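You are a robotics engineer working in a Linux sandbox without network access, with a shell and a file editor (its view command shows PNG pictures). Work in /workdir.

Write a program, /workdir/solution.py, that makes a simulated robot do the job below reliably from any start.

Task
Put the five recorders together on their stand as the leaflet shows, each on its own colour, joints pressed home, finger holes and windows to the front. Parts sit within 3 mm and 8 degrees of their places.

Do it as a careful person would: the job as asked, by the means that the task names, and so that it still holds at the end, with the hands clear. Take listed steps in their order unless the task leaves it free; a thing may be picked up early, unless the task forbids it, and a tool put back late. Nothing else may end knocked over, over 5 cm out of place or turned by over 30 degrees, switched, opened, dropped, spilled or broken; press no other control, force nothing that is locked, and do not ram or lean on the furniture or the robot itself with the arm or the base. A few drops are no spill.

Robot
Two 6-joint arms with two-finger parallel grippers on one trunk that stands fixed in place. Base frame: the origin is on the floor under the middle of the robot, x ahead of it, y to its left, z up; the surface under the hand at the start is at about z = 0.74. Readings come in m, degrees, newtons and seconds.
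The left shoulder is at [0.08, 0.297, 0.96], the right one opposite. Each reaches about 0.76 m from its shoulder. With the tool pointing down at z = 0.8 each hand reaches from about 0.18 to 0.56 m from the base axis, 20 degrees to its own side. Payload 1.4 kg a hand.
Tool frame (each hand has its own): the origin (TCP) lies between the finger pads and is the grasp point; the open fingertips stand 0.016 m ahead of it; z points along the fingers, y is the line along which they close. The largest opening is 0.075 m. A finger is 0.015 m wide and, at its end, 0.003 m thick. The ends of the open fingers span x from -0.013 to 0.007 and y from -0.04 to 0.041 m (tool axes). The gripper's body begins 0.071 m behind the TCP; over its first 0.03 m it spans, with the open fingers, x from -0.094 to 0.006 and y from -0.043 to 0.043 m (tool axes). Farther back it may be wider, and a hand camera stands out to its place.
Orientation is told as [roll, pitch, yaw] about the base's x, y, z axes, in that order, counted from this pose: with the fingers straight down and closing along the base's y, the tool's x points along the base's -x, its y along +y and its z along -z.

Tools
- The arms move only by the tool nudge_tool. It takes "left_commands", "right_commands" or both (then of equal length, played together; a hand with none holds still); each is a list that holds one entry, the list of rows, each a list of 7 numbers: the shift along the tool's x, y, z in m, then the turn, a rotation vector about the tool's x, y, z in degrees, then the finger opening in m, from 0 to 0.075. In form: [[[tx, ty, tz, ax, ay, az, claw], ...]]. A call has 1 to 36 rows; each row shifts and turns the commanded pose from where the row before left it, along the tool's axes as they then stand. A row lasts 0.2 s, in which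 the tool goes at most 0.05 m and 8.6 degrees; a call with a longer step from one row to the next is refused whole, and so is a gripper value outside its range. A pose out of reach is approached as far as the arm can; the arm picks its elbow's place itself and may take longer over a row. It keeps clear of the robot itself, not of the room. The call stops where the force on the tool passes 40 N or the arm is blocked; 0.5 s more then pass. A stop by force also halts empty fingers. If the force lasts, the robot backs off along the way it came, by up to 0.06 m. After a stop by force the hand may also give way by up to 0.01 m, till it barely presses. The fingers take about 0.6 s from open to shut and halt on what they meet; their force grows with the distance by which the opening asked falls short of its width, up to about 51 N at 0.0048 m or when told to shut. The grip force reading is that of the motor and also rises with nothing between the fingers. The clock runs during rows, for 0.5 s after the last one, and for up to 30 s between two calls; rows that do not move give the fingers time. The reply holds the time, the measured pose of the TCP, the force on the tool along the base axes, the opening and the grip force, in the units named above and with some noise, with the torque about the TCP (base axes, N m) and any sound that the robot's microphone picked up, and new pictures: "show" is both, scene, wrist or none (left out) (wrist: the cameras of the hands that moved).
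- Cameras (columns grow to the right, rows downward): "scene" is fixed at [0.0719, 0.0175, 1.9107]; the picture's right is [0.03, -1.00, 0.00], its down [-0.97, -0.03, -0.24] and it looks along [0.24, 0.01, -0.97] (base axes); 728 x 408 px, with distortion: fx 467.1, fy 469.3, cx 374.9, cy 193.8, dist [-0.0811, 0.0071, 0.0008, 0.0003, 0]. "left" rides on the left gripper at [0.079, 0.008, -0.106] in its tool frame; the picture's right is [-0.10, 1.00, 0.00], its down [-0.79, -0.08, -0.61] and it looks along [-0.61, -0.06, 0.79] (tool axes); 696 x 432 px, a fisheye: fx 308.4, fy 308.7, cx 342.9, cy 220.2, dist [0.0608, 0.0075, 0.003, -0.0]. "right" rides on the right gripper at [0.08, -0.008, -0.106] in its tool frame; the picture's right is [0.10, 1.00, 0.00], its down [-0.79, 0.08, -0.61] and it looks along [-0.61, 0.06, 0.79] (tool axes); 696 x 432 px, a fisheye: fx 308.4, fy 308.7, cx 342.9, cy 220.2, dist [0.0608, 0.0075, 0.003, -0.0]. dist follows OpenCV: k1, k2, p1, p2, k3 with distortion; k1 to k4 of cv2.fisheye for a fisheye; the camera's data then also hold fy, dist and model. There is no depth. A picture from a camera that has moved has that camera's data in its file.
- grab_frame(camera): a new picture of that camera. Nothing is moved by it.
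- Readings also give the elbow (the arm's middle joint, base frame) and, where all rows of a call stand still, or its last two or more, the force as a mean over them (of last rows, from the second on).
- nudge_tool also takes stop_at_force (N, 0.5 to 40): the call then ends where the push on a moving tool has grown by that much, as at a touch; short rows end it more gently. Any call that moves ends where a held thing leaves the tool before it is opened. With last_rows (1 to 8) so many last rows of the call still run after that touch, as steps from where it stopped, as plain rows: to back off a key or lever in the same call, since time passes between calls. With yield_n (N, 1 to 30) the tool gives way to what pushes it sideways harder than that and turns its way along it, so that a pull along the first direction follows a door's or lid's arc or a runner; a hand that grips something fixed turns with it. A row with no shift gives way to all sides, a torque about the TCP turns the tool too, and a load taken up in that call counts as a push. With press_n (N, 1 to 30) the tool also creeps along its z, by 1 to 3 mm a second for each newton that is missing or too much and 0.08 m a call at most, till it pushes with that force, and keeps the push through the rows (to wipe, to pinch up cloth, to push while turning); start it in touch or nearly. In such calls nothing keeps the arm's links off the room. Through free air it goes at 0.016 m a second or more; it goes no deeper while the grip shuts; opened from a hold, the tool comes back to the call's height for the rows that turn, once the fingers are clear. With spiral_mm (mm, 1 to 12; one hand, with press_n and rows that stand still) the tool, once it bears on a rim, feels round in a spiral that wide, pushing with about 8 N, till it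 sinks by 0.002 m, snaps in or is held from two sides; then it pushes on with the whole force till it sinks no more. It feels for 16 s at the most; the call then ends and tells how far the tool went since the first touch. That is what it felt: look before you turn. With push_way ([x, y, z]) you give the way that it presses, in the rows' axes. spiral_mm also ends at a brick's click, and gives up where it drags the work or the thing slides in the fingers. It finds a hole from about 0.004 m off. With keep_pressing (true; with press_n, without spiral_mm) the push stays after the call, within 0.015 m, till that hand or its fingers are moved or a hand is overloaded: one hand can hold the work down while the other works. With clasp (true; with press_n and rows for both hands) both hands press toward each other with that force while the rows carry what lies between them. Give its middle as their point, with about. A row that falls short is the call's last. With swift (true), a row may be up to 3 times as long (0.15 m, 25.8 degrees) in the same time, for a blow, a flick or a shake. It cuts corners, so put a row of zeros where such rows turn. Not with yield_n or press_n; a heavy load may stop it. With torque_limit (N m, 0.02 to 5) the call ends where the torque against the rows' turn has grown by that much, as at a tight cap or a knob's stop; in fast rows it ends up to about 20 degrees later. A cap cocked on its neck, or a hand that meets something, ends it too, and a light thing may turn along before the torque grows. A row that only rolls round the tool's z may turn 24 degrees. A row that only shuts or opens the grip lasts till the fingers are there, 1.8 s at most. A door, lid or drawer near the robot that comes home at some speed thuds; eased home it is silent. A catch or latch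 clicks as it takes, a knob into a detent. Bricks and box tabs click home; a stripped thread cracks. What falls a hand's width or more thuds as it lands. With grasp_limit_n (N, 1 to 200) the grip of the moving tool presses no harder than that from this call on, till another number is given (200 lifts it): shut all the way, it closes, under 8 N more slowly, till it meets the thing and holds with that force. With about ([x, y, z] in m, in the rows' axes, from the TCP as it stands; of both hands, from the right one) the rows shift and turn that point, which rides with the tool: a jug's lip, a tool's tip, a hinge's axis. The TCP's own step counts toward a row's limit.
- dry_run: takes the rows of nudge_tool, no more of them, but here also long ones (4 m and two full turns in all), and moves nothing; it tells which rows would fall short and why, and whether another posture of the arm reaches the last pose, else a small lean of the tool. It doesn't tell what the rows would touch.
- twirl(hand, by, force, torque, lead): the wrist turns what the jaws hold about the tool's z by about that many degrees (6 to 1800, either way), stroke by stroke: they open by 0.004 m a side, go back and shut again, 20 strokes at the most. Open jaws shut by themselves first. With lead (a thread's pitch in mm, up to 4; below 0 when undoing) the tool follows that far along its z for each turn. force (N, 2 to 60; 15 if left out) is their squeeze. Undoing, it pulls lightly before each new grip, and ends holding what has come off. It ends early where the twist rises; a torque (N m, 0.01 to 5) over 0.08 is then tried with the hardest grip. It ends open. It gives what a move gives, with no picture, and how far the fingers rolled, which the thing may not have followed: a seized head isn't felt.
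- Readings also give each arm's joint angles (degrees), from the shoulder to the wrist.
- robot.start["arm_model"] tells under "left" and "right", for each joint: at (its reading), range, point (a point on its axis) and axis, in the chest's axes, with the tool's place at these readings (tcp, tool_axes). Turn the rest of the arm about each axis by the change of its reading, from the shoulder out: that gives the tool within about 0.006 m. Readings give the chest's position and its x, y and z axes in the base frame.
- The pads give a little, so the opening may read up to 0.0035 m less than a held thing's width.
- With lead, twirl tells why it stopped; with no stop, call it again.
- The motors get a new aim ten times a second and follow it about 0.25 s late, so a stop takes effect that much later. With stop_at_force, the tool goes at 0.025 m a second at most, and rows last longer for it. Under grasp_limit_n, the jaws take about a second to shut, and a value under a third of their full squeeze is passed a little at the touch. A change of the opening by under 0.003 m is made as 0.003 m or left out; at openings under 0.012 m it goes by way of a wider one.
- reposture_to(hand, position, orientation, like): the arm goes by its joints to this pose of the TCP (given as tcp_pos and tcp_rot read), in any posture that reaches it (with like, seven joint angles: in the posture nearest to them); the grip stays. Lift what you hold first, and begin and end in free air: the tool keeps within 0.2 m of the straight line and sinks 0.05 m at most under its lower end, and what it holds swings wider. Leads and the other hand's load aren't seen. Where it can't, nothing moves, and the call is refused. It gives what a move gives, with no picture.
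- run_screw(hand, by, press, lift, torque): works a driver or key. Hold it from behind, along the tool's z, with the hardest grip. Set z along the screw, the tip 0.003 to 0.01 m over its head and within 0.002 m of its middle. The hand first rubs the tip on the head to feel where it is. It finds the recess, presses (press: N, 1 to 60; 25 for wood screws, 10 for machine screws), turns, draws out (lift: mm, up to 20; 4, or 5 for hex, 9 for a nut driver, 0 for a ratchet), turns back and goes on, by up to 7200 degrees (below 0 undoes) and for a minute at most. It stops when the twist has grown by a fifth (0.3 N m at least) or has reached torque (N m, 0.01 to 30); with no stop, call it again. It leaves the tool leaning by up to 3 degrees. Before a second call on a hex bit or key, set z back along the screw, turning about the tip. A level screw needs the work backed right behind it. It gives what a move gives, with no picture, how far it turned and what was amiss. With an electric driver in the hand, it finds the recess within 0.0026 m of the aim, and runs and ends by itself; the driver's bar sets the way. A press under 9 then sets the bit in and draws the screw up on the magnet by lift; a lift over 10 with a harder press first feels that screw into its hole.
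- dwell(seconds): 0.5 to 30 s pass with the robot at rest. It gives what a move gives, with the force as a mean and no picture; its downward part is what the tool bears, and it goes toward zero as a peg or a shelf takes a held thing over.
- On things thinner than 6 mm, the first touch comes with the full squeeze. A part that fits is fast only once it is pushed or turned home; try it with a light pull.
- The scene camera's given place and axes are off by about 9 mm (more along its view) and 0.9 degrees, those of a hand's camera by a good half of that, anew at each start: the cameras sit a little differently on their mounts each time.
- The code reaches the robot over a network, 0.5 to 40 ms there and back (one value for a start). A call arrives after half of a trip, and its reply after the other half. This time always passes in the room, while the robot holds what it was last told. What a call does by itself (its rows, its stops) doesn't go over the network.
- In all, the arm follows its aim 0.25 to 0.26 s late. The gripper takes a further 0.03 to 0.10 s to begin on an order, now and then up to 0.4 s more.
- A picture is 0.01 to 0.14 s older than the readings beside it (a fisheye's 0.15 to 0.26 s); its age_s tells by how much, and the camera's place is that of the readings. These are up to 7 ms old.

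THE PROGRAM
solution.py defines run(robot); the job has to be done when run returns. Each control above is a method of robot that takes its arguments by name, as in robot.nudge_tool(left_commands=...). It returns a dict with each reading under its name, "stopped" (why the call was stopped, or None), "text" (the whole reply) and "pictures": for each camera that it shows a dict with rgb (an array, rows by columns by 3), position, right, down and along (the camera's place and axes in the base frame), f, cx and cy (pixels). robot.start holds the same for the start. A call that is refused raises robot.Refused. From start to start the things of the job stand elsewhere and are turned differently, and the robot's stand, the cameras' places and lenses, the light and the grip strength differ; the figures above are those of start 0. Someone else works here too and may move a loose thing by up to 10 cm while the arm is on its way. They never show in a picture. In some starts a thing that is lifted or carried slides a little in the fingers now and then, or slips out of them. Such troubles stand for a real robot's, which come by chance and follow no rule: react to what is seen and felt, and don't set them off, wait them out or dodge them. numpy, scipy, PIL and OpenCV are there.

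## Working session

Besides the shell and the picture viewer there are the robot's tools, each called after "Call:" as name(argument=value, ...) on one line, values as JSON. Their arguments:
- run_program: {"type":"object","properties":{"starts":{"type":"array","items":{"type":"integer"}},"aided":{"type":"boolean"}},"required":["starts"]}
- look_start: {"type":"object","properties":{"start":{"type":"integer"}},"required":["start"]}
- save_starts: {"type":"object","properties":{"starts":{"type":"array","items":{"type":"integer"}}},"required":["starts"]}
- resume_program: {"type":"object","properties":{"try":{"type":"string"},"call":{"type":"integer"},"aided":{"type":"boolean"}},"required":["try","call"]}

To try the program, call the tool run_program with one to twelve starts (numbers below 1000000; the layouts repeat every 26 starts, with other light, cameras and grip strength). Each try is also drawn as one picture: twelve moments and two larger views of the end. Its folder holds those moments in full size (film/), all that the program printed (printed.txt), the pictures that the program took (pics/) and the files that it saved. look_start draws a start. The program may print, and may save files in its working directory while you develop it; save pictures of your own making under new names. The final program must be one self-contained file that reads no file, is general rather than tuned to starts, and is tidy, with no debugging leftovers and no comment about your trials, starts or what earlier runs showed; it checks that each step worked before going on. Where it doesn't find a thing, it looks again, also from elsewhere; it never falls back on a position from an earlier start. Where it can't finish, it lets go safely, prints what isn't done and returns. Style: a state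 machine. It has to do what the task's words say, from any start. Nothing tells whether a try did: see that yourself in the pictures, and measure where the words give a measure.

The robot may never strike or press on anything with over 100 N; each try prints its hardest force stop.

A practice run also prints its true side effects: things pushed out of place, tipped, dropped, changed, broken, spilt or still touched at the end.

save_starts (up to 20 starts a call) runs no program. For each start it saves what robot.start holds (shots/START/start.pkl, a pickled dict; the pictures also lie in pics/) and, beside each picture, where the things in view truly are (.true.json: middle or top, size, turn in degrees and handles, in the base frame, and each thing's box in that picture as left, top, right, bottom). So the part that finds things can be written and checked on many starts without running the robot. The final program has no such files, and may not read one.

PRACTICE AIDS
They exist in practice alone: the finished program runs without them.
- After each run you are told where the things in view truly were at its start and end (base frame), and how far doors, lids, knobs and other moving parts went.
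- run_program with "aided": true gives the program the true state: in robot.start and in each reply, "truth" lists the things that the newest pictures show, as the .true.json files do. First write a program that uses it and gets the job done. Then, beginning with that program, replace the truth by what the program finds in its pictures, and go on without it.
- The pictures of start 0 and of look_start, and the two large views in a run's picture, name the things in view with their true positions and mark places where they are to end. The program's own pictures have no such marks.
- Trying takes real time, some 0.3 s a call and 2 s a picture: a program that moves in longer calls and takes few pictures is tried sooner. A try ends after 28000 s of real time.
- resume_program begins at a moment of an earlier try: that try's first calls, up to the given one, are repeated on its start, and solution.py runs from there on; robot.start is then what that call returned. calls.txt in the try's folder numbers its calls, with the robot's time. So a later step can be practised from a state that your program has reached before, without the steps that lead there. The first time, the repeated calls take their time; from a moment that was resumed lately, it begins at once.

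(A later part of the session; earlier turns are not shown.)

```bash
cd /workdir; cat src/00_head.py src/10_geometry.py src/15_parts.py src/20_arm.py
```

```text
"""Puts five recorders together on their stand."""
import itertools
from collections import Counter, defaultdict
from contextlib import suppress
from dataclasses import dataclass, replace

import cv2
import numpy as np
from scipy import sparse
from scipy.ndimage import gaussian_filter1d, maximum_filter1d, minimum_filter1d
from scipy.sparse.csgraph import connected_components
from scipy.spatial.distance import cdist
from scipy.spatial.transform import Rotation


# ------------------------------------------------------------------ geometry

X, Y, Z = np.eye(3)
DEG = np.pi / 180
TABLE = 0.74
DICE = np.random.default_rng(0)


def unit(v):
    return v / (np.linalg.norm(v, axis=-1, keepdims=True) + 1e-12)


def wrap(angle):
    return (angle + np.pi) % (2 * np.pi) - np.pi


def shortfall(value, least, plenty):
    """A cost that grows from 0 at plenty to 1 at the least, and is infinite below that."""
    return np.where(value >= least, np.minimum((value - plenty) / (plenty - least), 0) ** 2, np.inf)


def turn(axis, angle):
    """Rotation matrices about the x, y or z axis (0, 1, 2)."""
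    cos, sin = np.cos(angle), np.sin(angle)
    i, j = (axis + 1) % 3, (axis + 2) % 3
    out = np.zeros(np.shape(angle) + (3, 3))
    out[..., axis, axis] = 1
    out[..., i, i] = out[..., j, j] = cos
    out[..., i, j], out[..., j, i] = -sin, sin
    return out


def frame(position=(0, 0, 0), rotation=np.eye(3)):
    """Poses as 4 x 4 matrices."""
    out = np.zeros(np.broadcast_shapes(np.shape(position)[:-1], np.shape(rotation)[:-2]) + (4, 4))
    out[..., :3, :3], out[..., :3, 3], out[..., 3, 3] = rotation, position, 1
    return out


def twist(six):
    """The pose made of a shift and a rotation vector."""
    six = np.asarray(six, float)
    return frame(six[..., :3], Rotation.from_rotvec(six[..., 3:]).as_matrix())


def untwist(pose):
    return np.concatenate([pose[..., :3, 3], Rotation.from_matrix(pose[..., :3, :3]).as_rotvec()], -1)


def inverse(pose):
    back = np.swapaxes(pose[..., :3, :3], -1, -2)
    return frame(-(back @ pose[..., :3, 3:])[..., 0], back)


def carry(pose, points):
    """Points given in a pose's axes, told in the axes that the pose is told in."""
    points = np.asarray(points, float)
    if points.ndim == 1:
        return pose[..., :3, :3] @ points + pose[..., :3, 3]
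    return points @ np.swapaxes(pose[..., :3, :3], -1, -2) + pose[..., None, :3, 3]


def about(point, angle):
    """The motion that turns about the upright line through a point."""
    return frame(point, turn(2, angle)) @ frame(-point)


def yaw(pose):
    return np.arctan2(pose[1, 0], pose[0, 0])


def distance(a, b):
    """How far one pose is shifted and turned from another."""
    return np.linalg.norm(untwist(inverse(a) @ b).reshape(2, 3), axis=1)


def hand_axes(heading, lean, roll=0.0):
    """Tool axes for fingers that lean from straight down towards a heading."""
    return turn(2, heading) @ turn(1, np.pi - lean) @ turn(2, roll)


class Solid:
    """A box, widened by a radius round its z axis: so also a cylinder."""

    def __init__(self, pose, half, radius=0.0):
        self.pose, self.half, self.radius = pose, np.asarray(half), radius
        self.extent = np.abs(pose[:3, :3]) @ (self.half + [radius, radius, 0])

    def near(self, points, margin):
        (x, y, z), reach = self.pose[:3, 3], self.extent + margin
        return ((np.abs(points[..., 0] - x) < reach[0]) & (np.abs(points[..., 1] - y) < reach[1])
                & (np.abs(points[..., 2] - z) < reach[2]))

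    def distance(self, points):
        x, y, z = np.moveaxis(np.abs((points - self.pose[:3, 3]) @ self.pose[:3, :3]) - self.half, -1, 0)
        flat = np.where((x > 0) & (y > 0), np.hypot(x, y), np.maximum(x, y)) - self.radius
        return np.where((flat > 0) & (z > 0), np.hypot(flat, z), np.maximum(flat, z))


# ---------------------------------------------------------------- kinematics

LINKS = np.array([[0, 0, 0], [0.02, 0, 0], [0, 0, 0.264], [-0.06, 0, 0.245],
                  [0, 0, 0.0737], [0, 0, 0], [0.0439, 0, 0.1665]])
JOINT_AXES = (2, 1, 1, 1, 0, 2)
JOINT_LOW = np.array([-148, -88, 16, -88, -88, -118]) * DEG
JOINT_HIGH = np.array([148, 118, 175, 88, 88, 118]) * DEG
STIFFNESS = np.array([80.0, 80, 80, 10, 10, 10])            # N m / rad


def chain(angles):
    """Joint origins, joint axes and the tool's pose, in the axes of the arm's base."""
    rotation, point = np.eye(3), np.zeros(np.shape(angles)[:-1] + (3,))
    origins, axes = [], []
    for joint, axis in enumerate(JOINT_AXES):
        point = point + rotation @ LINKS[joint]
        rotation = rotation @ turn(axis, angles[..., joint])
        origins.append(point)
        axes.append(rotation[..., axis])
    return np.stack(origins, -2), np.stack(axes, -2), frame(point + rotation @ LINKS[6], rotation)


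def joint_angles(tool):
    """The angles that give a tool pose in the axes of the arm's base; nan where out of reach."""
    wrist = carry(tool, -LINKS[6])
    swing = np.arctan2(wrist[..., 1], wrist[..., 0])
    local = turn(2, -swing) @ tool[..., :3, :3]
    pitch = np.arctan2(local[..., 0, 2], local[..., 2, 2]) % (2 * np.pi)
    out = np.hypot(wrist[..., 0], wrist[..., 1]) - LINKS[1, 0] - LINKS[4, 2] * np.sin(pitch)
    up = wrist[..., 2] - LINKS[4, 2] * np.cos(pitch)
    upper, fore = LINKS[2, 2], np.linalg.norm(LINKS[3])
    with np.errstate(invalid="ignore"):
        bend = np.arccos((out ** 2 + up ** 2 - upper ** 2 - fore ** 2) / (2 * upper * fore))
    shoulder = np.arctan2(out, up) - np.arctan2(fore * np.sin(bend), upper + fore * np.cos(bend))
    elbow = bend + np.arctan2(-LINKS[3, 0], LINKS[3, 2])
    return np.stack([swing, shoulder, elbow, pitch - shoulder - elbow,
                     np.arcsin(np.clip(-local[..., 1, 2], -1, 1)),
                     np.arctan2(local[..., 1, 0], local[..., 1, 1])], -1)


def joint_margin(angles):
    """How far the nearest joint is from its limit; negative where out of reach."""
    return np.nan_to_num(np.minimum(angles - JOINT_LOW, JOINT_HIGH - angles), nan=-1.0).min(-1)


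def outreach(angles):
    """How far the wrist is ahead of the first joint's axis."""
    return (chain(angles)[0][..., 4, :] * turn(2, angles[..., 0])[..., 0]).sum(-1)


def weight_torque(angles):
    """The torque of the arm's own weight about each joint."""
    origins, axes, tool = chain(angles)
    at, ahead = np.moveaxis(origins, -2, 0), tool[..., :3, 2]
    masses = [(1.47, (at[1] + at[2]) / 2), (0.98, (at[2] + at[3]) / 2), (0.47, 0.3 * at[3] + 0.7 * at[4]),
              (0.40, at[4] + 0.02 * ahead), (0.70, at[4] + 0.075 * ahead)]
    torque = np.zeros(np.shape(angles))
    for link, (mass, middle) in enumerate(masses, 2):
        moment = np.cross(middle[..., None, :] - origins, -9.81 * mass * Z)
        torque[..., :link] += (moment * axes).sum(-1)[..., :link]
    return torque


# --------------------------------------------------------------------- parts

COLOURS = ("red", "cream", "brown", "blue", "green")
KINDS = ("seat", "foot", "body", "head")
SMALL = ("red", "green")
SMALL_SCALE = (0.766, 0.875)                                      # in length and in girth
OWN, IVORY, WOOD, DARK = range(4)

# Height and radius in mm, and the paint of the stretch that follows.
PROFILES = {
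    "seat": [(0, 24.2, OWN), (0, 3.8, WOOD), (40.5, 3.8, WOOD), (42.3, 3.2, WOOD), (43, 1, WOOD)],
    "foot": [(0, 6, OWN), (0, 15.9, IVORY), (3.5, 15.8, OWN), (10, 13.2, OWN), (20, 10.6, OWN), (30, 9.7, OWN),
             (35, 9.8, OWN), (42, 11, OWN), (50, 12.8, OWN), (56, 13.25, OWN), (62, 12.55, OWN), (66, 11.8, OWN),
             (66, 7.7, DARK)],
    "body": [(0, 5, WOOD), (0, 7.5, WOOD), (13.5, 7.5, OWN), (13.5, 9.7, OWN), (141.5, 11.5, OWN),
             (141.5, 8.75, WOOD), (159, 8.75, WOOD), (159, 6, DARK)],
    "head": [(0, 9, OWN), (0, 13.7, OWN), (5.3, 15.3, IVORY), (11.3, 15.3, OWN), (26, 12.2, OWN), (81, 12.75, OWN),
             (86, 15.15, IVORY), (89.8, 15.2, OWN), (98, 14.5, OWN), (105, 13.4, OWN), (112, 12, OWN),
             (122, 9.7, OWN), (122, 4.5, OWN)]}
BEAK = [(90, -16), (98, -14.5), (105, -6.5), (112, 0.3), (122, 4.5)]      # height, and where the cut-away back lies

# Holes and windows: height in mm, angle from the front in degrees, half height and half width in mm.
MARKS = {
    "seat": [],
    "foot": [(45.3, -15, 1.5, 1.5), (45.3, 15, 1.5, 1.5)],
    "body": [(28.4, 0, 2, 2), (48.2, 0, 2.8, 2.8), (66.3, 0, 2.1, 2.1), (85.3, 0, 2.6, 2.6), (103.3, 0, 2.6, 2.6),
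             (121.5, 0, 2.3, 2.3), (130, 180, 2.3, 2.3)],
    "head": [(77, 0, 2.3, 4.7)]}
RECESS = (0.0003, 0.009)                                          # how deep a window lies, and how long its shadow is
NESTS = {"seat": 0, "foot": 52.5, "body": 141.5, "head": 0}       # height at which the next part's lower end sits
AROUND = np.arange(48) * np.pi / 24


class Shape:
    """A turned shape: the origin is at its lower end, z points up it and x to its front."""

    def __init__(self, kind, small):
        long, wide = np.multiply(SMALL_SCALE if small else (1, 1), 0.001)
        self.heights, self.radii, paints = np.transpose(PROFILES[kind]) * [[long], [wide], [1]]
        if kind == "seat":
            self.radii *= 0.001 / wide
        self.length, self.radius, self.nest = self.heights[-1], self.radii[1:].max(), NESTS[kind] * long
        self.marks = np.reshape(MARKS[kind], (-1, 4)) * [long, DEG, wide, wide]
        self.beak = np.transpose(BEAK if kind == "head" else [(0, -99)]) * [[long], [wide]]
        self.paints = np.r_[DARK, paints[:-1], DARK].astype(int)
        x = np.maximum(np.outer(self.radii, np.cos(AROUND)), np.interp(self.heights, *self.beak)[:, None])
        half = np.sqrt(np.abs(self.radii[:, None] ** 2 - x ** 2))
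        self.rings = np.stack([x, np.clip(np.outer(self.radii, np.sin(AROUND)), -half, half),
                               self.heights[:, None] + 0 * x], -1)
        self.rounds = np.roll(self.rings, -1, 1) - np.roll(self.rings, 1, 1)
        self.slopes = np.diff(self.rings, axis=0)
        self.normals = unit(np.cross(self.rounds[1:] + self.rounds[:-1], self.slopes))
        bends = np.cross(unit(self.slopes[1:, 0]), unit(self.slopes[:-1, 0]))[:, 1]
        self.corners = np.r_[1, bends, 1] > 0.6

    def radius_at(self, height):
        return np.interp(height, self.heights[1:-1], self.radii[1:-1], left=0, right=0)

    def holds(self, points):
        x, y, z = np.moveaxis(points, -1, 0)
        return (np.hypot(x, y) < self.radius_at(z) - 0.0002) & (x > np.interp(z, *self.beak) + 0.0002)

    def outline(self, eye):
        """Points on the edges that an eye sees, their outward normals, and the paint just inside each."""
        facing = (self.normals * (eye - self.rings[:-1])).sum(-1)
        shown = facing > 0
        band, spoke = np.nonzero((shown != np.roll(shown, -1, 1)) & (self.slopes[..., 2] > 0))
        counts = np.ceil(self.slopes[band, 0, 2] / 0.004).astype(int)
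        share = np.concatenate([(np.arange(n) + 0.5) / n for n in counts] + [[]])[:, None]
        band, spoke = np.repeat(band, counts), np.repeat(spoke, counts)
        beside = (spoke + 1) % len(AROUND)
        mix = (facing[band, spoke] / (facing[band, spoke] - facing[band, beside]))[:, None]
        slope = self.slopes[band, spoke] * (1 - mix) + self.slopes[band, beside] * mix
        flanks = self.rings[band, spoke] * (1 - mix) + self.rings[band, beside] * mix + share * slope
        slope = np.where(shown[band, spoke, None], slope, -slope)

        shown = np.vstack([shown[:1], shown, shown[-1:]])
        below, above = self.paints[:-1, None], self.paints[1:, None]
        edge = np.where(self.corners[:, None], shown[:-1] | shown[1:], shown[:-1] & shown[1:] & (below != above))
        ring, spoke = np.nonzero(edge & (np.arange(len(AROUND)) % 2 == 0) & (np.abs(self.rounds).sum(-1) > 0.001))
        lower = (shown[:-1] & (~shown[1:] | (below <= above)))[ring, spoke]
        rounds = np.where(lower[:, None], -1, 1) * self.rounds[ring, spoke]

        points, along = np.vstack([flanks, self.rings[ring, spoke]]), np.vstack([slope, rounds])
        paints = self.paints[np.r_[band + 1, ring + 1 - lower]]
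        sight = unit(eye - points)
        normals = np.cross(unit(along), sight)
        hidden = self.holds(points + np.geomspace(0.002, 0.06, 9)[:, None, None] * sight).any(0)
        keep = ~hidden & (np.linalg.norm(normals, axis=1) > 0.35)
        return points[keep], unit(normals[keep]), paints[keep]


@dataclass(eq=False)
class Part:
    """A piece of a recorder, or its seat on the stand."""
    colour: str
    kind: str
    shape: Shape
    place: np.ndarray = None          # its pose; while it is held, in the tool's axes
    holder: "Arm" = None
    faced: bool = False               # whether it is known where its holes or window are
    sure: bool = False                # whether they have been seen squarely since it was last put down
    joined: bool = False              # whether it has been pressed home on the part below
    doubt: np.ndarray = 0.0           # till it is faced: what has spoken against each side being its front

    def __str__(self):
        return f"{self.colour} {self.kind}"

    @property
    def pose(self):
        return self.holder.tool @ self.place if self.holder else self.place

    def pose_in(self, view):
        return view.tools[self.holder] @ self.place if self.holder else self.place

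    def point(self, share):
        """The point of its axis at this share of its length."""
        return carry(self.pose, share * self.shape.length * Z)

    @property
    def upright(self):
        return self.pose[2, 2] > 0.9

    @property
    def solid(self):
        radius = self.shape.radius_at(0.01) if self.kind == "seat" else self.shape.radius
        return Solid(self.pose @ frame(self.shape.length / 2 * Z), self.shape.length / 2 * Z, radius)

    @property
    def bottom(self):
        return carry(self.pose, self.shape.rings)[..., 2].min()


STAND_SIZE = np.array([0.09, 0.38, 0.0243])
BOARD_SIZE = np.array([0.184, 0.124, 0.016])
BOARD_PEG = 0.028
SEATS = np.outer(np.arange(-2, 3), 0.074 * Y)                     # in the stand's axes


# ---------------------------------------------------------------------- arms

MISREADING = np.array([1.0, 0.45, 0.4, 3.0, 3.0, 3.0]) * DEG      # spread of the joints' zero errors
FLEX = np.array([0.04, 0.053, 0.038, 0.21, 0.3, 0.25]) * DEG      # per N m, between motor and link
BACKLASH = np.array([0.17, 0.08, 0.05, 0.06, 0.11, 0.06]) * DEG
FRICTION = np.array([0.45, 0.65, 1.05, 1.05, 0.9, 0.9]) * DEG     # lead at which a joint slides
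FRICTION_BY_LOAD = np.array([0, 0.1, 0, 0.2, 0, 0]) * DEG         # per N m
ROW_SHIFT, ROW_TURN, ROWS = 0.045, 8 * DEG, 36
HOVER = 0.007                                                     # height from which a part is lined up
AJAR = 0.014                                                      # opening that hides least from the camera
WIDEST = 0.075
PLATE = Solid(frame((0, 0, 0.8225)), (0.15, 0.515, 0.0325))       # on which the arms stand


def hand_model():
    """The hand as groups of balls (x, y, z, radius), with the side to which each group opens."""
    ribs = [(0.0135, -0.005, 0.0015, 2), (0.006, -0.012, 0.003, 2), (-0.003, -0.020, 0.004, 3),
            (-0.013, -0.029, 0.0055, 4), (-0.025, -0.040, 0.007, 4), (-0.040, -0.058, 0.0095, 5),
            (-0.061, -0.092, 0.013, 6)]
    finger = np.array([(x, radius, z, radius) for z, back, radius, count in ribs
                       for x in np.linspace(back + 0.8 * radius, 0.0065 - 0.6 * radius, count)])
    rails = [(x, y, -0.089, 0.021) for x in (-0.079, -0.044, -0.009) for y in (-0.033, -0.011, 0.011, 0.033)]
    motor = [(-0.044, 0, z, 0.036) for z in (-0.125, -0.15, -0.175, -0.195)]
    camera = [(x, 0, -0.118, 0.011) for x in (0, 0.02, 0.04, 0.06)] + [(0.083, 0, -0.115, 0.025)]
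    return [(finger, 1), (finger * [1, -1, 1, 1], -1), (np.array(rails), 0), (np.array(motor), 0),
            (np.array(camera), 0)]


HAND = np.vstack([balls for balls, _ in hand_model()])
HAND_SIDE = np.concatenate([[side] * len(balls) for balls, side in hand_model()])
LIMB_STEPS = np.linspace(0, 1, 6)[:, None]
ARM_RADII = np.concatenate([HAND[:, 3], [0.042] * 3, [0.052] * 6, [0.045] * 6])
ARM_GROUPS = np.repeat(np.arange(8), [len(balls) for balls, _ in hand_model()] + [3, 6, 6])


class Arm:
    """One arm: where it truly is, as far as calibration tells, and what it was last told."""

    def __init__(self, side, start):
        self.side, self.sign = side, 1 if side == "left" else -1
        self.shoulder = np.array([0.06, 0.3 * self.sign, 0.96])
        self.base = frame(self.shoulder)
        self.offset, self.flex, self.backlash = np.zeros(6), FLEX, BACKLASH
        self.aim = self.plain_angles(start["arm_model"][side]["at"])
        self.command, self.opening = chain(self.aim)[2], start[side + "_grip_width"]
        self.adrift = True                                        # whether the robot's command may differ from ours
        self.trail = []                                           # the corners of its last route, backwards
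        self.extra_lead = np.zeros((2, 6))                        # learnt, for falling and rising angles
        picture = start["pictures"][side]
        axes = Rotation.from_matrix(np.column_stack([picture[k] for k in ("right", "down", "along")]))
        self.mount = inverse(self.pose(self.aim)) @ frame(picture["position"], axes.as_matrix())
        self.lens = np.array([picture["f"], picture["fy"], picture["cx"], picture["cy"], *picture["dist"][:3]])
        self.gains = np.ones(3, np.float32)
        self.read(start)

    def plain_angles(self, degrees):
        angles = np.array(degrees)[[0, 1, 3, 4, 5, 6]] * DEG - [0, 0, 0, 0, np.pi / 2, 0]
        return angles * [-self.sign, 1, 1, 1, -self.sign, -self.sign]

    def read(self, reply):
        """Takes in a reply; the tool's place sharpens the rounded joint readings."""
        rough = self.plain_angles(reply[self.side + "_joint angles"])
        origins, axes, tool = chain(rough)
        rates = np.vstack([np.cross(axes, tool[:3, 3] - origins).T, 0.2 * np.eye(6)])
        gaps = np.r_[reply[self.side + "_tcp_pos"] - self.shoulder - tool[:3, 3], np.zeros(6)]
        self.reading = rough + np.linalg.lstsq(rates, gaps, rcond=None)[0]
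        self.width = reply[self.side + "_grip_width"]

    @property
    def torque(self):
        return STIFFNESS * (self.aim - self.reading) - weight_torque(self.reading)

    def link_shift(self, torque):
        """How far the links stand from what the motors read."""
        return self.offset - self.flex * torque - self.backlash * np.tanh(torque / 0.1)

    @property
    def angles(self):
        return self.reading + self.link_shift(self.torque)

    @property
    def tool(self):
        return self.pose(self.angles)

    def pose(self, angles):
        return self.base @ chain(angles)[2]

    def solve(self, tool):
        return joint_angles(inverse(self.base) @ tool)

    def posture(self, x, y, z, heading, lean, roll):
        """The angles for a pose told for the left arm, in m and degrees; mirrored for the right one."""
        return self.solve(frame((x, y * self.sign, z), hand_axes(*DEG * np.array([heading * self.sign, lean, roll * self.sign]))))

    def strain(self, angles):
        """A cost for postures near a joint's limit or a dead point; infinite for those that won't do."""
        return (shortfall(joint_margin(angles - self.offset), 4 * DEG, 20 * DEG) + shortfall(outreach(angles), 0.06, 0.15)
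                + shortfall(angles[..., 2] - max(self.offset[2], 0), 22 * DEG, 60 * DEG))

    def rates(self, angles, point):
        """How fast a point that rides with the tool moves with each joint (3 x 6)."""
        origins, axes, _ = chain(angles)
        return np.swapaxes(np.cross(axes @ self.base[:3, :3].T, point[..., None, :] - carry(self.base, origins)), -1, -2)

    def landing(self, tip, height):
        """Where a point of the tool comes to a height if only the shoulder turns, and how each joint shifts that."""
        point = carry(self.tool, tip)
        rates = self.rates(self.angles, point)
        way = rates[:, 1] / rates[2, 1]
        return point + way * (height - point[2]), rates - np.outer(way, rates[2])

    def levelled(self, angles, tip, height):
        """These angles, with the shoulder turned so that a point of the tool is at a height."""
        point = carry(self.pose(angles), tip)
        return angles + np.eye(6)[1] * (height - point[2]) / self.rates(angles, point)[2, 1]

    def balls(self, angles, opening):
        """Middles of the balls that enclose hand and arm."""
        origins, axes, tool = chain(angles)
        at = np.moveaxis(origins[..., None, :], -3, 0)
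        hand = carry(tool, HAND[:, :3] + np.outer(HAND_SIDE, Y) * opening / 2)
        limbs = [at[3], (at[3] + at[4]) / 2 - 0.01 * axes[..., 4:5, :], at[4] - 0.066 * axes[..., 4:5, :],
                 at[2] + (at[3] - at[2]) * LIMB_STEPS * 0.85, at[1] + (at[2] - at[1]) * LIMB_STEPS]
        return carry(self.base, np.concatenate([hand] + limbs, -2))

    def lead(self, angles, way):
        """How far the aim must run ahead for each joint to slide (way = 1 or -1) or to rest (between)."""
        friction = FRICTION + FRICTION_BY_LOAD * np.abs(weight_torque(angles))
        return self.extra_lead.mean(0) + way * (friction + np.diff(self.extra_lead, axis=0)[0] / 2)

    def aim_at(self, angles, lead):
        return angles - self.link_shift(STIFFNESS * lead - weight_torque(angles)) + lead

    def aims_along(self, path):
        """Aims that draw the joints along a path in spite of their friction."""
        at, aims = self.angles, []
        middle = self.lead(at, 0)
        way = np.clip((self.aim - self.reading - middle) / (self.lead(at, 1) - middle), -0.7, 0.7)
        for angles in path:
            moves = np.abs(angles - at) > 0.06 * DEG
            way, at = np.where(moves, np.sign(angles - at), way), np.where(moves, angles, at)
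            aims.append(self.aim_at(at, self.lead(at, way)))
        return aims

    def aim_to_push(self, angles, force):
        """The aim at which the tool stays where it is and exerts a force."""
        torque = force @ self.rates(angles, self.pose(angles)[..., :3, 3])
        return self.aim_at(angles, self.lead(angles, 0) + torque / STIFFNESS)

    def learn_lead(self, last_stretch):
        """Learns from the lead that is left after a free move."""
        way = np.sign(last_stretch)
        surprise = np.clip(self.aim - self.reading - self.lead(self.angles, way), -0.6 * DEG, 0.6 * DEG)
        self.extra_lead[(way > 0) * 1, np.arange(6)] += 0.25 * surprise * (np.abs(last_stretch) > 2 * DEG)

    def stations(self, aims):
        """These aims, with as many put in between as make each step fit in a row."""
        stations = [self.aim]
        for aim in aims:
            count = int((distance(chain(stations[-1])[2], chain(aim)[2]) / [ROW_SHIFT, ROW_TURN]).max()) + 1
            stations += list(np.linspace(stations[-1], aim, count + 1)[1:])
        return stations[1:]

    def row_to(self, aim):
        """The row for nudge_tool that moves the command on to an aim, rounded as the robot rounds it."""
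        step = untwist(inverse(self.command) @ chain(aim)[2])
        shift, turned = step[:3].round(4), (step[3:] / DEG).round(2)
        self.aim, self.command = aim, self.command @ twist([*shift, *turned * DEG])
        return [*shift.tolist(), *turned.tolist(), float(self.opening)]
```

```bash
cd /workdir; cat src/80_job.py; cat dev/ed.py
```

```text
# ------------------------------------------------------------- state machine

# Poses of the left hand to look from: x, y, z, heading, lean, roll. The right hand does the round the other way.
ROUND = [(0.25, 0.6, 1.0, 0, 50, 20), (0.25, 0.6, 1.0, -10, 20, 30), (0.55, 0.55, 1.05, -20, 50, 30),
         (0.45, 0.6, 1.0, -30, 50, 0), (0.5, 0.35, 1.0, -60, 50, 30), (0.45, 0.15, 1.0, -80, 20, 10),
         (0.5, 0.15, 1.05, 20, 30, -10), (0.4, 0.2, 1.0, 50, 30, -30), (0.3, 0.15, 1.0, 30, 10, -10),
         (0.2, 0.15, 1.0, 0, 50, -10), (0.45, 0.15, 1.0, 30, 50, 0), (0.2, 0.15, 1.0, -30, 40, 20),
         (0.2, 0.25, 1.0, -50, 30, 20)]
STRETCH = [(0.25, 0.5, 1.0, 0, 10, -30), (0.55, 0.15, 1.05, -50, 90, -80), (0.45, 0.25, 1.05, 0, 80, 30),
           (0.55, 0.25, 1.1, 20, 90, 60), (0.5, 0.1, 1.2, -70, 70, -60), (0.5, 0.3, 1.0, -60, 50, -100),
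           (0.5, 0.1, 1.05, -70, 80, -30), PARK]
PATIENCE = 20                                                     # plans and hitches spent on one part


class Job:
    """Each state is a method that returns the next state."""

    def __init__(self, robot):
        self.rig, self.scene = Rig(robot), Scene()
        self.pilot = Pilot(self.rig, self.scene)
        self.tours = [[arm.posture(*stop) for stop in ROUND[::arm.sign] + STRETCH] for arm in self.rig.arms]
        self.views, self.points = [], None
        stages = [("head", self.foresee), ("foot", self.plan), ("head", self.foresee), ("body", self.plan),
                  ("head", self.plan), ("head", self.review), ("foot", self.plan), ("body", self.plan),
                  ("head", self.plan)]
        self.agenda = [(self.scene.of_kind(kind), state) for kind, state in stages]
        self.part, self.move, self.missing = None, None, []
        self.effort, self.shunned = Counter(), defaultdict(list)
        self.reached_in = False                                   # whether the fingers are beside a resting part

    def run(self, state):
        while state:
            state = self.step(state)

    def step(self, state):
        try:
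            return state()
        except (Hitch, ValueError, self.rig.robot.Refused) as hitch:
            print(f"{state.__name__} ({self.part or 'table'}): {hitch}")
            self.effort[self.part] += 1
            if self.part is None:
                return self.calibrate if self.effort[None] < 3 else self.report
            return self.recover if self.effort[self.part] < 2 * PATIENCE else self.report

    def calibrate(self):
        """Looks at the table from all round, and learns from that how arms and cameras truly stand."""
        arms, self.views = self.rig.arms, []
        higher = np.eye(6)[1] * -2 * DEG * self.effort[None]
        for arm in arms:
            arm.opening = AJAR
        for stops in zip(*self.tours):
            self.rig.glide({arm: [stop + higher] for arm, stop in zip(arms, stops)})
            self.views += self.rig.look(*arms)
        self.points = calibrate(arms, self.views)
        for arm in arms:
            balance_colours(arm, self.views)
        return self.survey

    def survey(self):
        """Finds the things, levels the model on them, and finds them once more."""
        scene, views = self.scene, self.views
        for _ in range(2):
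            votes = Votes(views)
            scene.find_leaflet(self.points)
            scene.find_stand(votes, views)
            scene.find(scene.pieces, votes, views)
            motion = scene.slope()
            self.points = carry(motion, self.points)
            for arm in self.rig.arms:
                arm.base = motion @ arm.base
            for view in views:
                view.place(motion @ view.pose)
            for part in scene.known:
                part.place = motion @ part.place
        self.missing = [part for part in scene.pieces if part.place is None]
        if len(self.missing) > 3:
            raise Hitch("too few parts are seen")
        scene.find_supports()
        for part in scene.known:
            face(part, scene.nearest(part, views, 10), scene.besides(part))
        self.views = []
        return self.select

    def select(self):
        """Turns to the next part, in the leaflet's order."""
        scene = self.scene
        if self.missing:
            self.part = self.missing[0]
            return self.locate
        for parts, state in self.agenda:
            while parts:
                self.part = part = parts[0]
                if part.place is not None and self.effort[part] < PATIENCE and (state != self.plan or scene.due(part)):
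                    return state
                parts.pop(0)
        return self.finish

    @property
    def queue(self):
        """The parts that are left in the present stage."""
        return next(parts for parts, _ in self.agenda if parts)

    def foresee(self):
        """Plans to bring a head nearer now if the growing recorders would bar the way to it."""
        scene, part = self.scene, self.part
        to_come = [replace(other, place=scene.due_pose(other)).solid for other in scene.pieces if other is not part]
        planner = Planner(scene, self.rig.arms, part, self.shunned[part], to_come)
        move = planner.costs(planner.source, planner.later_rooms).min() > AWKWARD and planner.plan(to_table=True)
        if move and self.effort[part] < PATIENCE / 3:
            self.move = move
            self.effort[part] += 1
            return self.approach
        self.queue.pop(0)
        return self.select

    def plan(self):
        """Chooses the part's next move; a part that can't be taken yet waits for the others of its kind."""
        part, queue = self.part, self.queue
        self.effort[part] += 1
        planner = Planner(self.scene, self.rig.arms, part, self.shunned[part])
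        move = self.effort[part] <= PATIENCE and planner.plan() or part.holder and planner.plan_to_let_go()
        if move:
            self.move = move
            return self.transport if part.holder else self.approach
        self.effort[part] += PATIENCE // 4
        queue.append(queue.pop(0))
        return self.select

    def approach(self):
        """Brings the open hand close, and makes sure that things are as planned for."""
        part, move, arm = self.part, self.move, self.move.arm
        fault = self.scene.fault(part)
        self.pilot.reach(arm, part.pose @ move.grasp @ frame(-STANDOFF * Z), move.opening)
        if not self.take_stock(self.rig.look(arm)):
            self.shunned[part].append((arm, part.pose @ move.grasp))
            return self.select
        shift, turned = distance(move.source.pose @ move.grasp, part.pose @ move.grasp)
        as_planned = shift < 0.006 and (turned < 8 * DEG or not part.faced) and self.scene.fault(part) == fault
        return self.grasp if as_planned and not self.missing else self.select

    def take_stock(self, views):
        """Updates the part at hand from new views, and notes what is missing; tells whether the part is seen."""
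        scene, part = self.scene, self.part
        found = scene.sight(part, views)
        self.missing = [other for other in scene.gone(views) if other is not part]
        if found:
            scene.face_stack(part, views)
        elif scene.nearest(part, views):
            self.missing.insert(0, part)
        return found

    def grasp(self):
        part, move, arm = self.part, self.move, self.move.arm
        tool = part.pose @ frame(rotation=turn(2, yaw(inverse(part.pose) @ move.source.pose))) @ move.grasp
        self.reached_in, self.rig.heard = True, ""
        self.rig.close_in(arm, tool)
        self.rig.jaws(arm, 0.0)
        if arm.width < 2 * part.shape.radius_at(move.grasp[2, 3]) - 0.005:
            raise Hitch("the fingers have missed it")
        for each in self.scene.stack(part):
            each.place, each.holder, each.sure = inverse(arm.tool) @ each.place, arm, each.sure and each.upright
        if self.is_stuck():
            return self.press
        return self.twist if part.upright and distance(move.source.pose, move.target.pose)[0] < 0.012 else self.lift

    def target_tool(self, height=0.0):
        """The tool's pose that holds the part at this height over its target."""
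        part, move = self.part, self.move
        pose = move.target.pose @ frame(rotation=turn(2, yaw(move.grasp @ part.place)))
        if move.target.mate:
            due = self.scene.due_pose(part)
            pose = due if move.last and part.faced else frame(due[:3, 3], pose[:3, :3])
        return frame(height * Z) @ pose @ inverse(part.place)

    def plan_is_stale(self):
        """Whether the part lies in the fingers too differently from what the move was planned for."""
        arm, (shift, turned) = self.move.arm, distance(self.move.grasp, inverse(self.part.place))
        angles = arm.solve(np.array([self.target_tool(), self.target_tool(self.move.target.depth + HEADROOM)]))
        if not self.part.faced:
            turned = np.linalg.norm(self.move.grasp[2, :3] - self.part.place[:3, 2])
        return shift > 0.008 or turned > 14 * DEG or joint_margin(angles - arm.offset).min() < 3 * DEG

    def is_to_be_pressed(self):
        return self.move.last and self.part.kind != "foot" and not self.part.joined

    def is_stuck(self):
        """Whether the part is a head so far down its tenon that it would take the body along if moved."""
        part, scene = self.part, self.scene
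        return (part.kind == "head" and not part.joined and scene.seated(part)
                and scene.off_nest(part)[2] < 0.85 * self.move.target.depth)

    def twist(self):
        """Turns the part where it stands, as far as there is room for."""
        part, move, arm = self.part, self.move, self.move.arm
        angle = wrap(yaw(self.target_tool() @ inverse(arm.tool)))
        tools = about(part.point(0), np.linspace(0, angle, int(abs(angle) / (4 * DEG)) + 2)) @ arm.tool
        room = Room(self.scene, arm, self.rig.other(arm), without=self.scene.stack(part))
        free = [np.isfinite(room.cost(arm.solve(tools @ frame(-back * Z)), move.opening, LEAST_GAP - 0.001, AMPLE))
                for back in (0, STANDOFF)]
        end = max(np.flatnonzero(np.cumprod(free[0]) * free[1]), default=0)
        if end:
            self.rig.follow(arm, arm.solve(np.array([*frame(0.003 * Z) @ tools[:end + 1], frame(-0.001 * Z) @ tools[end]])))
        if end < len(tools) - 1:
            self.shunned[part].append((arm, tools[-1]))
            return self.release
        return self.match if self.is_to_be_pressed() else self.release

    def lift(self):
        arm = self.move.arm
        self.rig.slide(arm, frame((self.move.source.depth + HEADROOM) * Z) @ arm.tool, 0.008)
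        self.scene.gauge(self.part, self.rig.look(arm))
        return self.plan if self.plan_is_stale() else self.transport

    def transport(self):
        target, self.reached_in = self.move.target, False
        self.pilot.reach(self.move.arm, self.target_tool(target.depth + HEADROOM), 0.0)
        self.reached_in = True
        return self.align if target.mate else self.set_down

    def set_down(self):
        """Stands or lays the part on the table, to take it anew."""
        part, arm = self.part, self.move.arm
        if np.isfinite(self.move.cost):
            self.scene.gauge(part, self.rig.look(arm))
            if self.plan_is_stale():
                return self.plan
        self.rig.slide(arm, self.target_tool(HOVER), 0.005)
        self.rig.follow(arm, [arm.levelled(arm.angles, part.place[:3, 3], part.point(0)[2] - drop)
                              for drop in np.linspace(0, part.bottom - TABLE + 0.002, 4)[1:]])
        return self.release

    def align(self):
        """Lines the part up over its mate, seen by its own hand's camera and from the side by the other."""
        part, arm, target = self.part, self.move.arm, self.move.target
        mate, mouth = target.mate, target.mate.point(1)
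        side = unit(np.cross(Z, carry(arm.tool, arm.mount[:3, 3]) - mouth))
        self.pilot.post([self.rig.other(arm)], mouth + np.outer([-0.04, -0.02, 0, 0.01, 0.02, 0.04], Z), 0.18,
                        lambda ways: 2.5 * np.abs(ways @ side) - ways[:, 2] + 1.5 * np.minimum(ways @ mate.pose[:3, 0], 0.6),
                        [part, mate])
        for _ in range(6):
            self.scene.gauge(part, self.rig.look(*self.rig.arms), mate)
            if self.plan_is_stale():
                return self.plan
            tip, mouth, hover = part.place[:3, 3], mate.point(1), self.target_tool(target.depth + HOVER)
            shift, turned = distance(arm.tool, hover)
            if shift > 0.008 or turned > 2.5 * DEG:
                self.rig.slide(arm, hover, 0.005)
            elif np.linalg.norm(arm.landing(tip, mouth[2])[0] - mouth) < 0.001:
                return self.insert
            self.rig.trim(arm, tip, mouth)
        raise Hitch("it doesn't come into line")

    def insert(self):
        """Lowers the part into its mate, as far as it goes freely."""
        part, arm, target = self.part, self.move.arm, self.move.target
        self.rig.follow(arm, [arm.levelled(arm.angles, part.place[:3, 3], target.mate.point(1)[2] - 0.005)])
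        if part.kind == "head":
            self.scene.gauge(part, self.rig.look(*self.rig.arms), target.mate)
            if self.scene.off_nest(part)[2] > target.depth - 0.001:
                raise Hitch("it has missed the tenon")
            return self.press
        self.pilot.park(self.rig.other(arm))
        target.mate.sure = False                                  # the rubbing may spin it
        self.rig.slide(arm, self.target_tool(-0.0015 if part.kind == "foot" else 0.001), 0.004)
        if self.scene.off_nest(part)[2] > 0.005:
            raise Hitch("it doesn't slide on")
        return self.match if self.is_to_be_pressed() else self.release

    def match(self):
        """Makes sure that the holes are in line across the joint, before it is pressed."""
        part, arm, mate = self.part, self.move.arm, self.move.target.mate
        self.pilot.confront([self.rig.other(arm)], [mate, part])
        for slack in np.array([2, 3, 4, 6]) * DEG:
            views = self.rig.look(*self.rig.arms)
            for each in (part, mate):
                self.scene.face_stack(each, views)
            if not mate.sure:
                mate.faced = False
                self.queue.insert(0, mate)
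            if not (part.faced and mate.faced):
                break
            if abs(wrap(yaw(part.pose) - yaw(mate.pose))) < slack:
                return self.press
            if self.plan_is_stale():
                break
            self.rig.slide(arm, self.target_tool(0.003))
        self.pilot.park(self.rig.other(arm))
        return self.release

    def press(self):
        """Presses harder step by step, holding the part in line, till the joint snaps home."""
        arm, tool, aside = self.move.arm, self.target_tool(), np.zeros(3)
        self.pilot.park(self.rig.other(arm))
        for force in np.arange(6, PRESS + 5, 4):
            drift = (arm.tool - tool)[:3, 3] * [1, 1, 0]
            if "snap" in self.rig.heard or np.linalg.norm(drift) > 0.012:
                break
            aside -= 200 * drift
            self.rig.push(arm, tool, aside - force * Z)
        self.rig.push(arm, tool, np.zeros(3), 8)
        if "snap" not in self.rig.heard:
            self.shunned[self.part].append((arm, tool))
        return self.release

    def release(self):
        part, arm = self.part, self.move.arm
        part.joined |= "snap" in self.rig.heard and part.kind != "foot"
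        self.scene.let_go(part)
        self.rig.jaws(arm, self.move.opening)
        if self.reached_in:
            self.reached_in = False
            self.rig.slide(arm, arm.tool @ frame(-STANDOFF * Z))
        return self.check

    def check(self):
        """Looks whether the part has stayed where it was put."""
        part = self.part
        self.take_stock(self.rig.look(self.move.arm))
        matters = self.move.last or not part.faced or part.kind == "head" and part.upright
        return self.inspect if matters and not part.sure and not self.missing else self.select

    def inspect(self):
        """Looks at the part from the side on which its holes or window should be; at a head till that is seen."""
        part = self.part
        self.pilot.park(*self.rig.arms)
        self.take_stock(self.rig.look(self.pilot.confront(self.rig.arms, self.scene.stack(part))))
        if part.kind != "head" or part.sure or self.missing:
            return self.select
        self.effort[part] += 1
        return self.inspect if self.effort[part] % 4 else self.select

    def review(self):
        """Goes over the finished recorders once more."""
        self.queue.pop(0)
        return self.inspect if self.scene.seated(self.part) else self.select

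    def locate(self):
        """Looks for a missing part: first round where it was, then all over the table."""
        scene, part = self.scene, self.missing.pop(0)
        middles = [np.array([x, y, TABLE]) for x in (0.62, 0.33) for y in (-0.42, 0.42, 0)]
        haunts, span = [], 1.0
        if part.place is not None:
            middles.insert(0, part.point(0.5) * [1, 1, 0] + TABLE * Z)
            haunts, span = [part.place, scene.due_pose(part)], 0.12
        self.pilot.park(*self.rig.arms)
        self.pilot.unknown = [Solid(frame(middles[0]), (span, span, part.shape.length + BOARD_SIZE[2]))]
        try:
            for middle in middles:
                if scene.retrieve(part, haunts, middle, self.pilot.look_round(middle)):
                    break
        finally:
            self.pilot.unknown = []
        return self.select

    def recover(self):
        """Gets back to a known state after a hitch."""
        scene, part, move = self.scene, self.part, self.move
        if move is None or move.part is not part:
            return self.select
        arm = move.arm
        if not part.holder:
            self.shunned[part].append((arm, move.source.pose @ move.grasp))
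            return self.release if self.reached_in else self.select
        if arm.width < part.shape.radius or part.joined or "snap" in self.rig.heard:
            return self.release
        if self.effort[part] > 1.5 * PATIENCE:
            return self.abandon
        mouth = scene.mate(part).point(1)
        self.shunned[part].append((arm, self.target_tool()))
        if self.is_stuck():
            return self.release
        if np.linalg.norm((part.point(0) - mouth)[:2]) < 0.02:
            self.rig.slide(arm, frame(max(mouth[2] + HEADROOM - part.bottom, 0) * Z) @ arm.tool, 0.008)
        return self.plan

    def abandon(self):
        """Lowers a part that can't be taken anywhere as far as there is room, to let go of it there."""
        arm, self.reached_in = self.move.arm, True
        room, tools = Room(self.scene, arm), frame(np.outer(np.arange(0, -0.4, -0.004), Z)) @ arm.tool
        angles = arm.solve(tools)
        gaps = room.gaps(room.balls(np.nan_to_num(angles), arm.width)).min(1)
        free = (gaps >= min(gaps[0], 0)) & (joint_margin(angles - arm.offset) > 2 * DEG)
        with suppress(Hitch):
            self.rig.slide(arm, tools[max(np.cumprod(free).sum() - 1, 0)], 0.006)
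        return self.release

    def finish(self):
        self.pilot.park(*self.rig.arms)
        return self.report

    def report(self):
        for part in self.scene.pieces:
            if self.scene.fault(part):
                print(f"Not done: the {part} {self.scene.fault(part)}")


def run(robot):
    job = Job(robot)
    job.run(job.calibrate)
import glob
def sub(f,a,b):
    f=glob.glob(f'/workdir/src/{f}*')[0] if f[0].isdigit() else f
    s=open(f).read();assert s.count(a)==1,(f,a,s.count(a));open(f,'w').write(s.replace(a,b))
def between(f,a,b,new):
    f=glob.glob(f'/workdir/src/{f}*')[0];s=open(f).read();i=s.index(a);j=s.index(b,i) if b else len(s);open(f,'w').write(s[:i]+new+s[j:])
```

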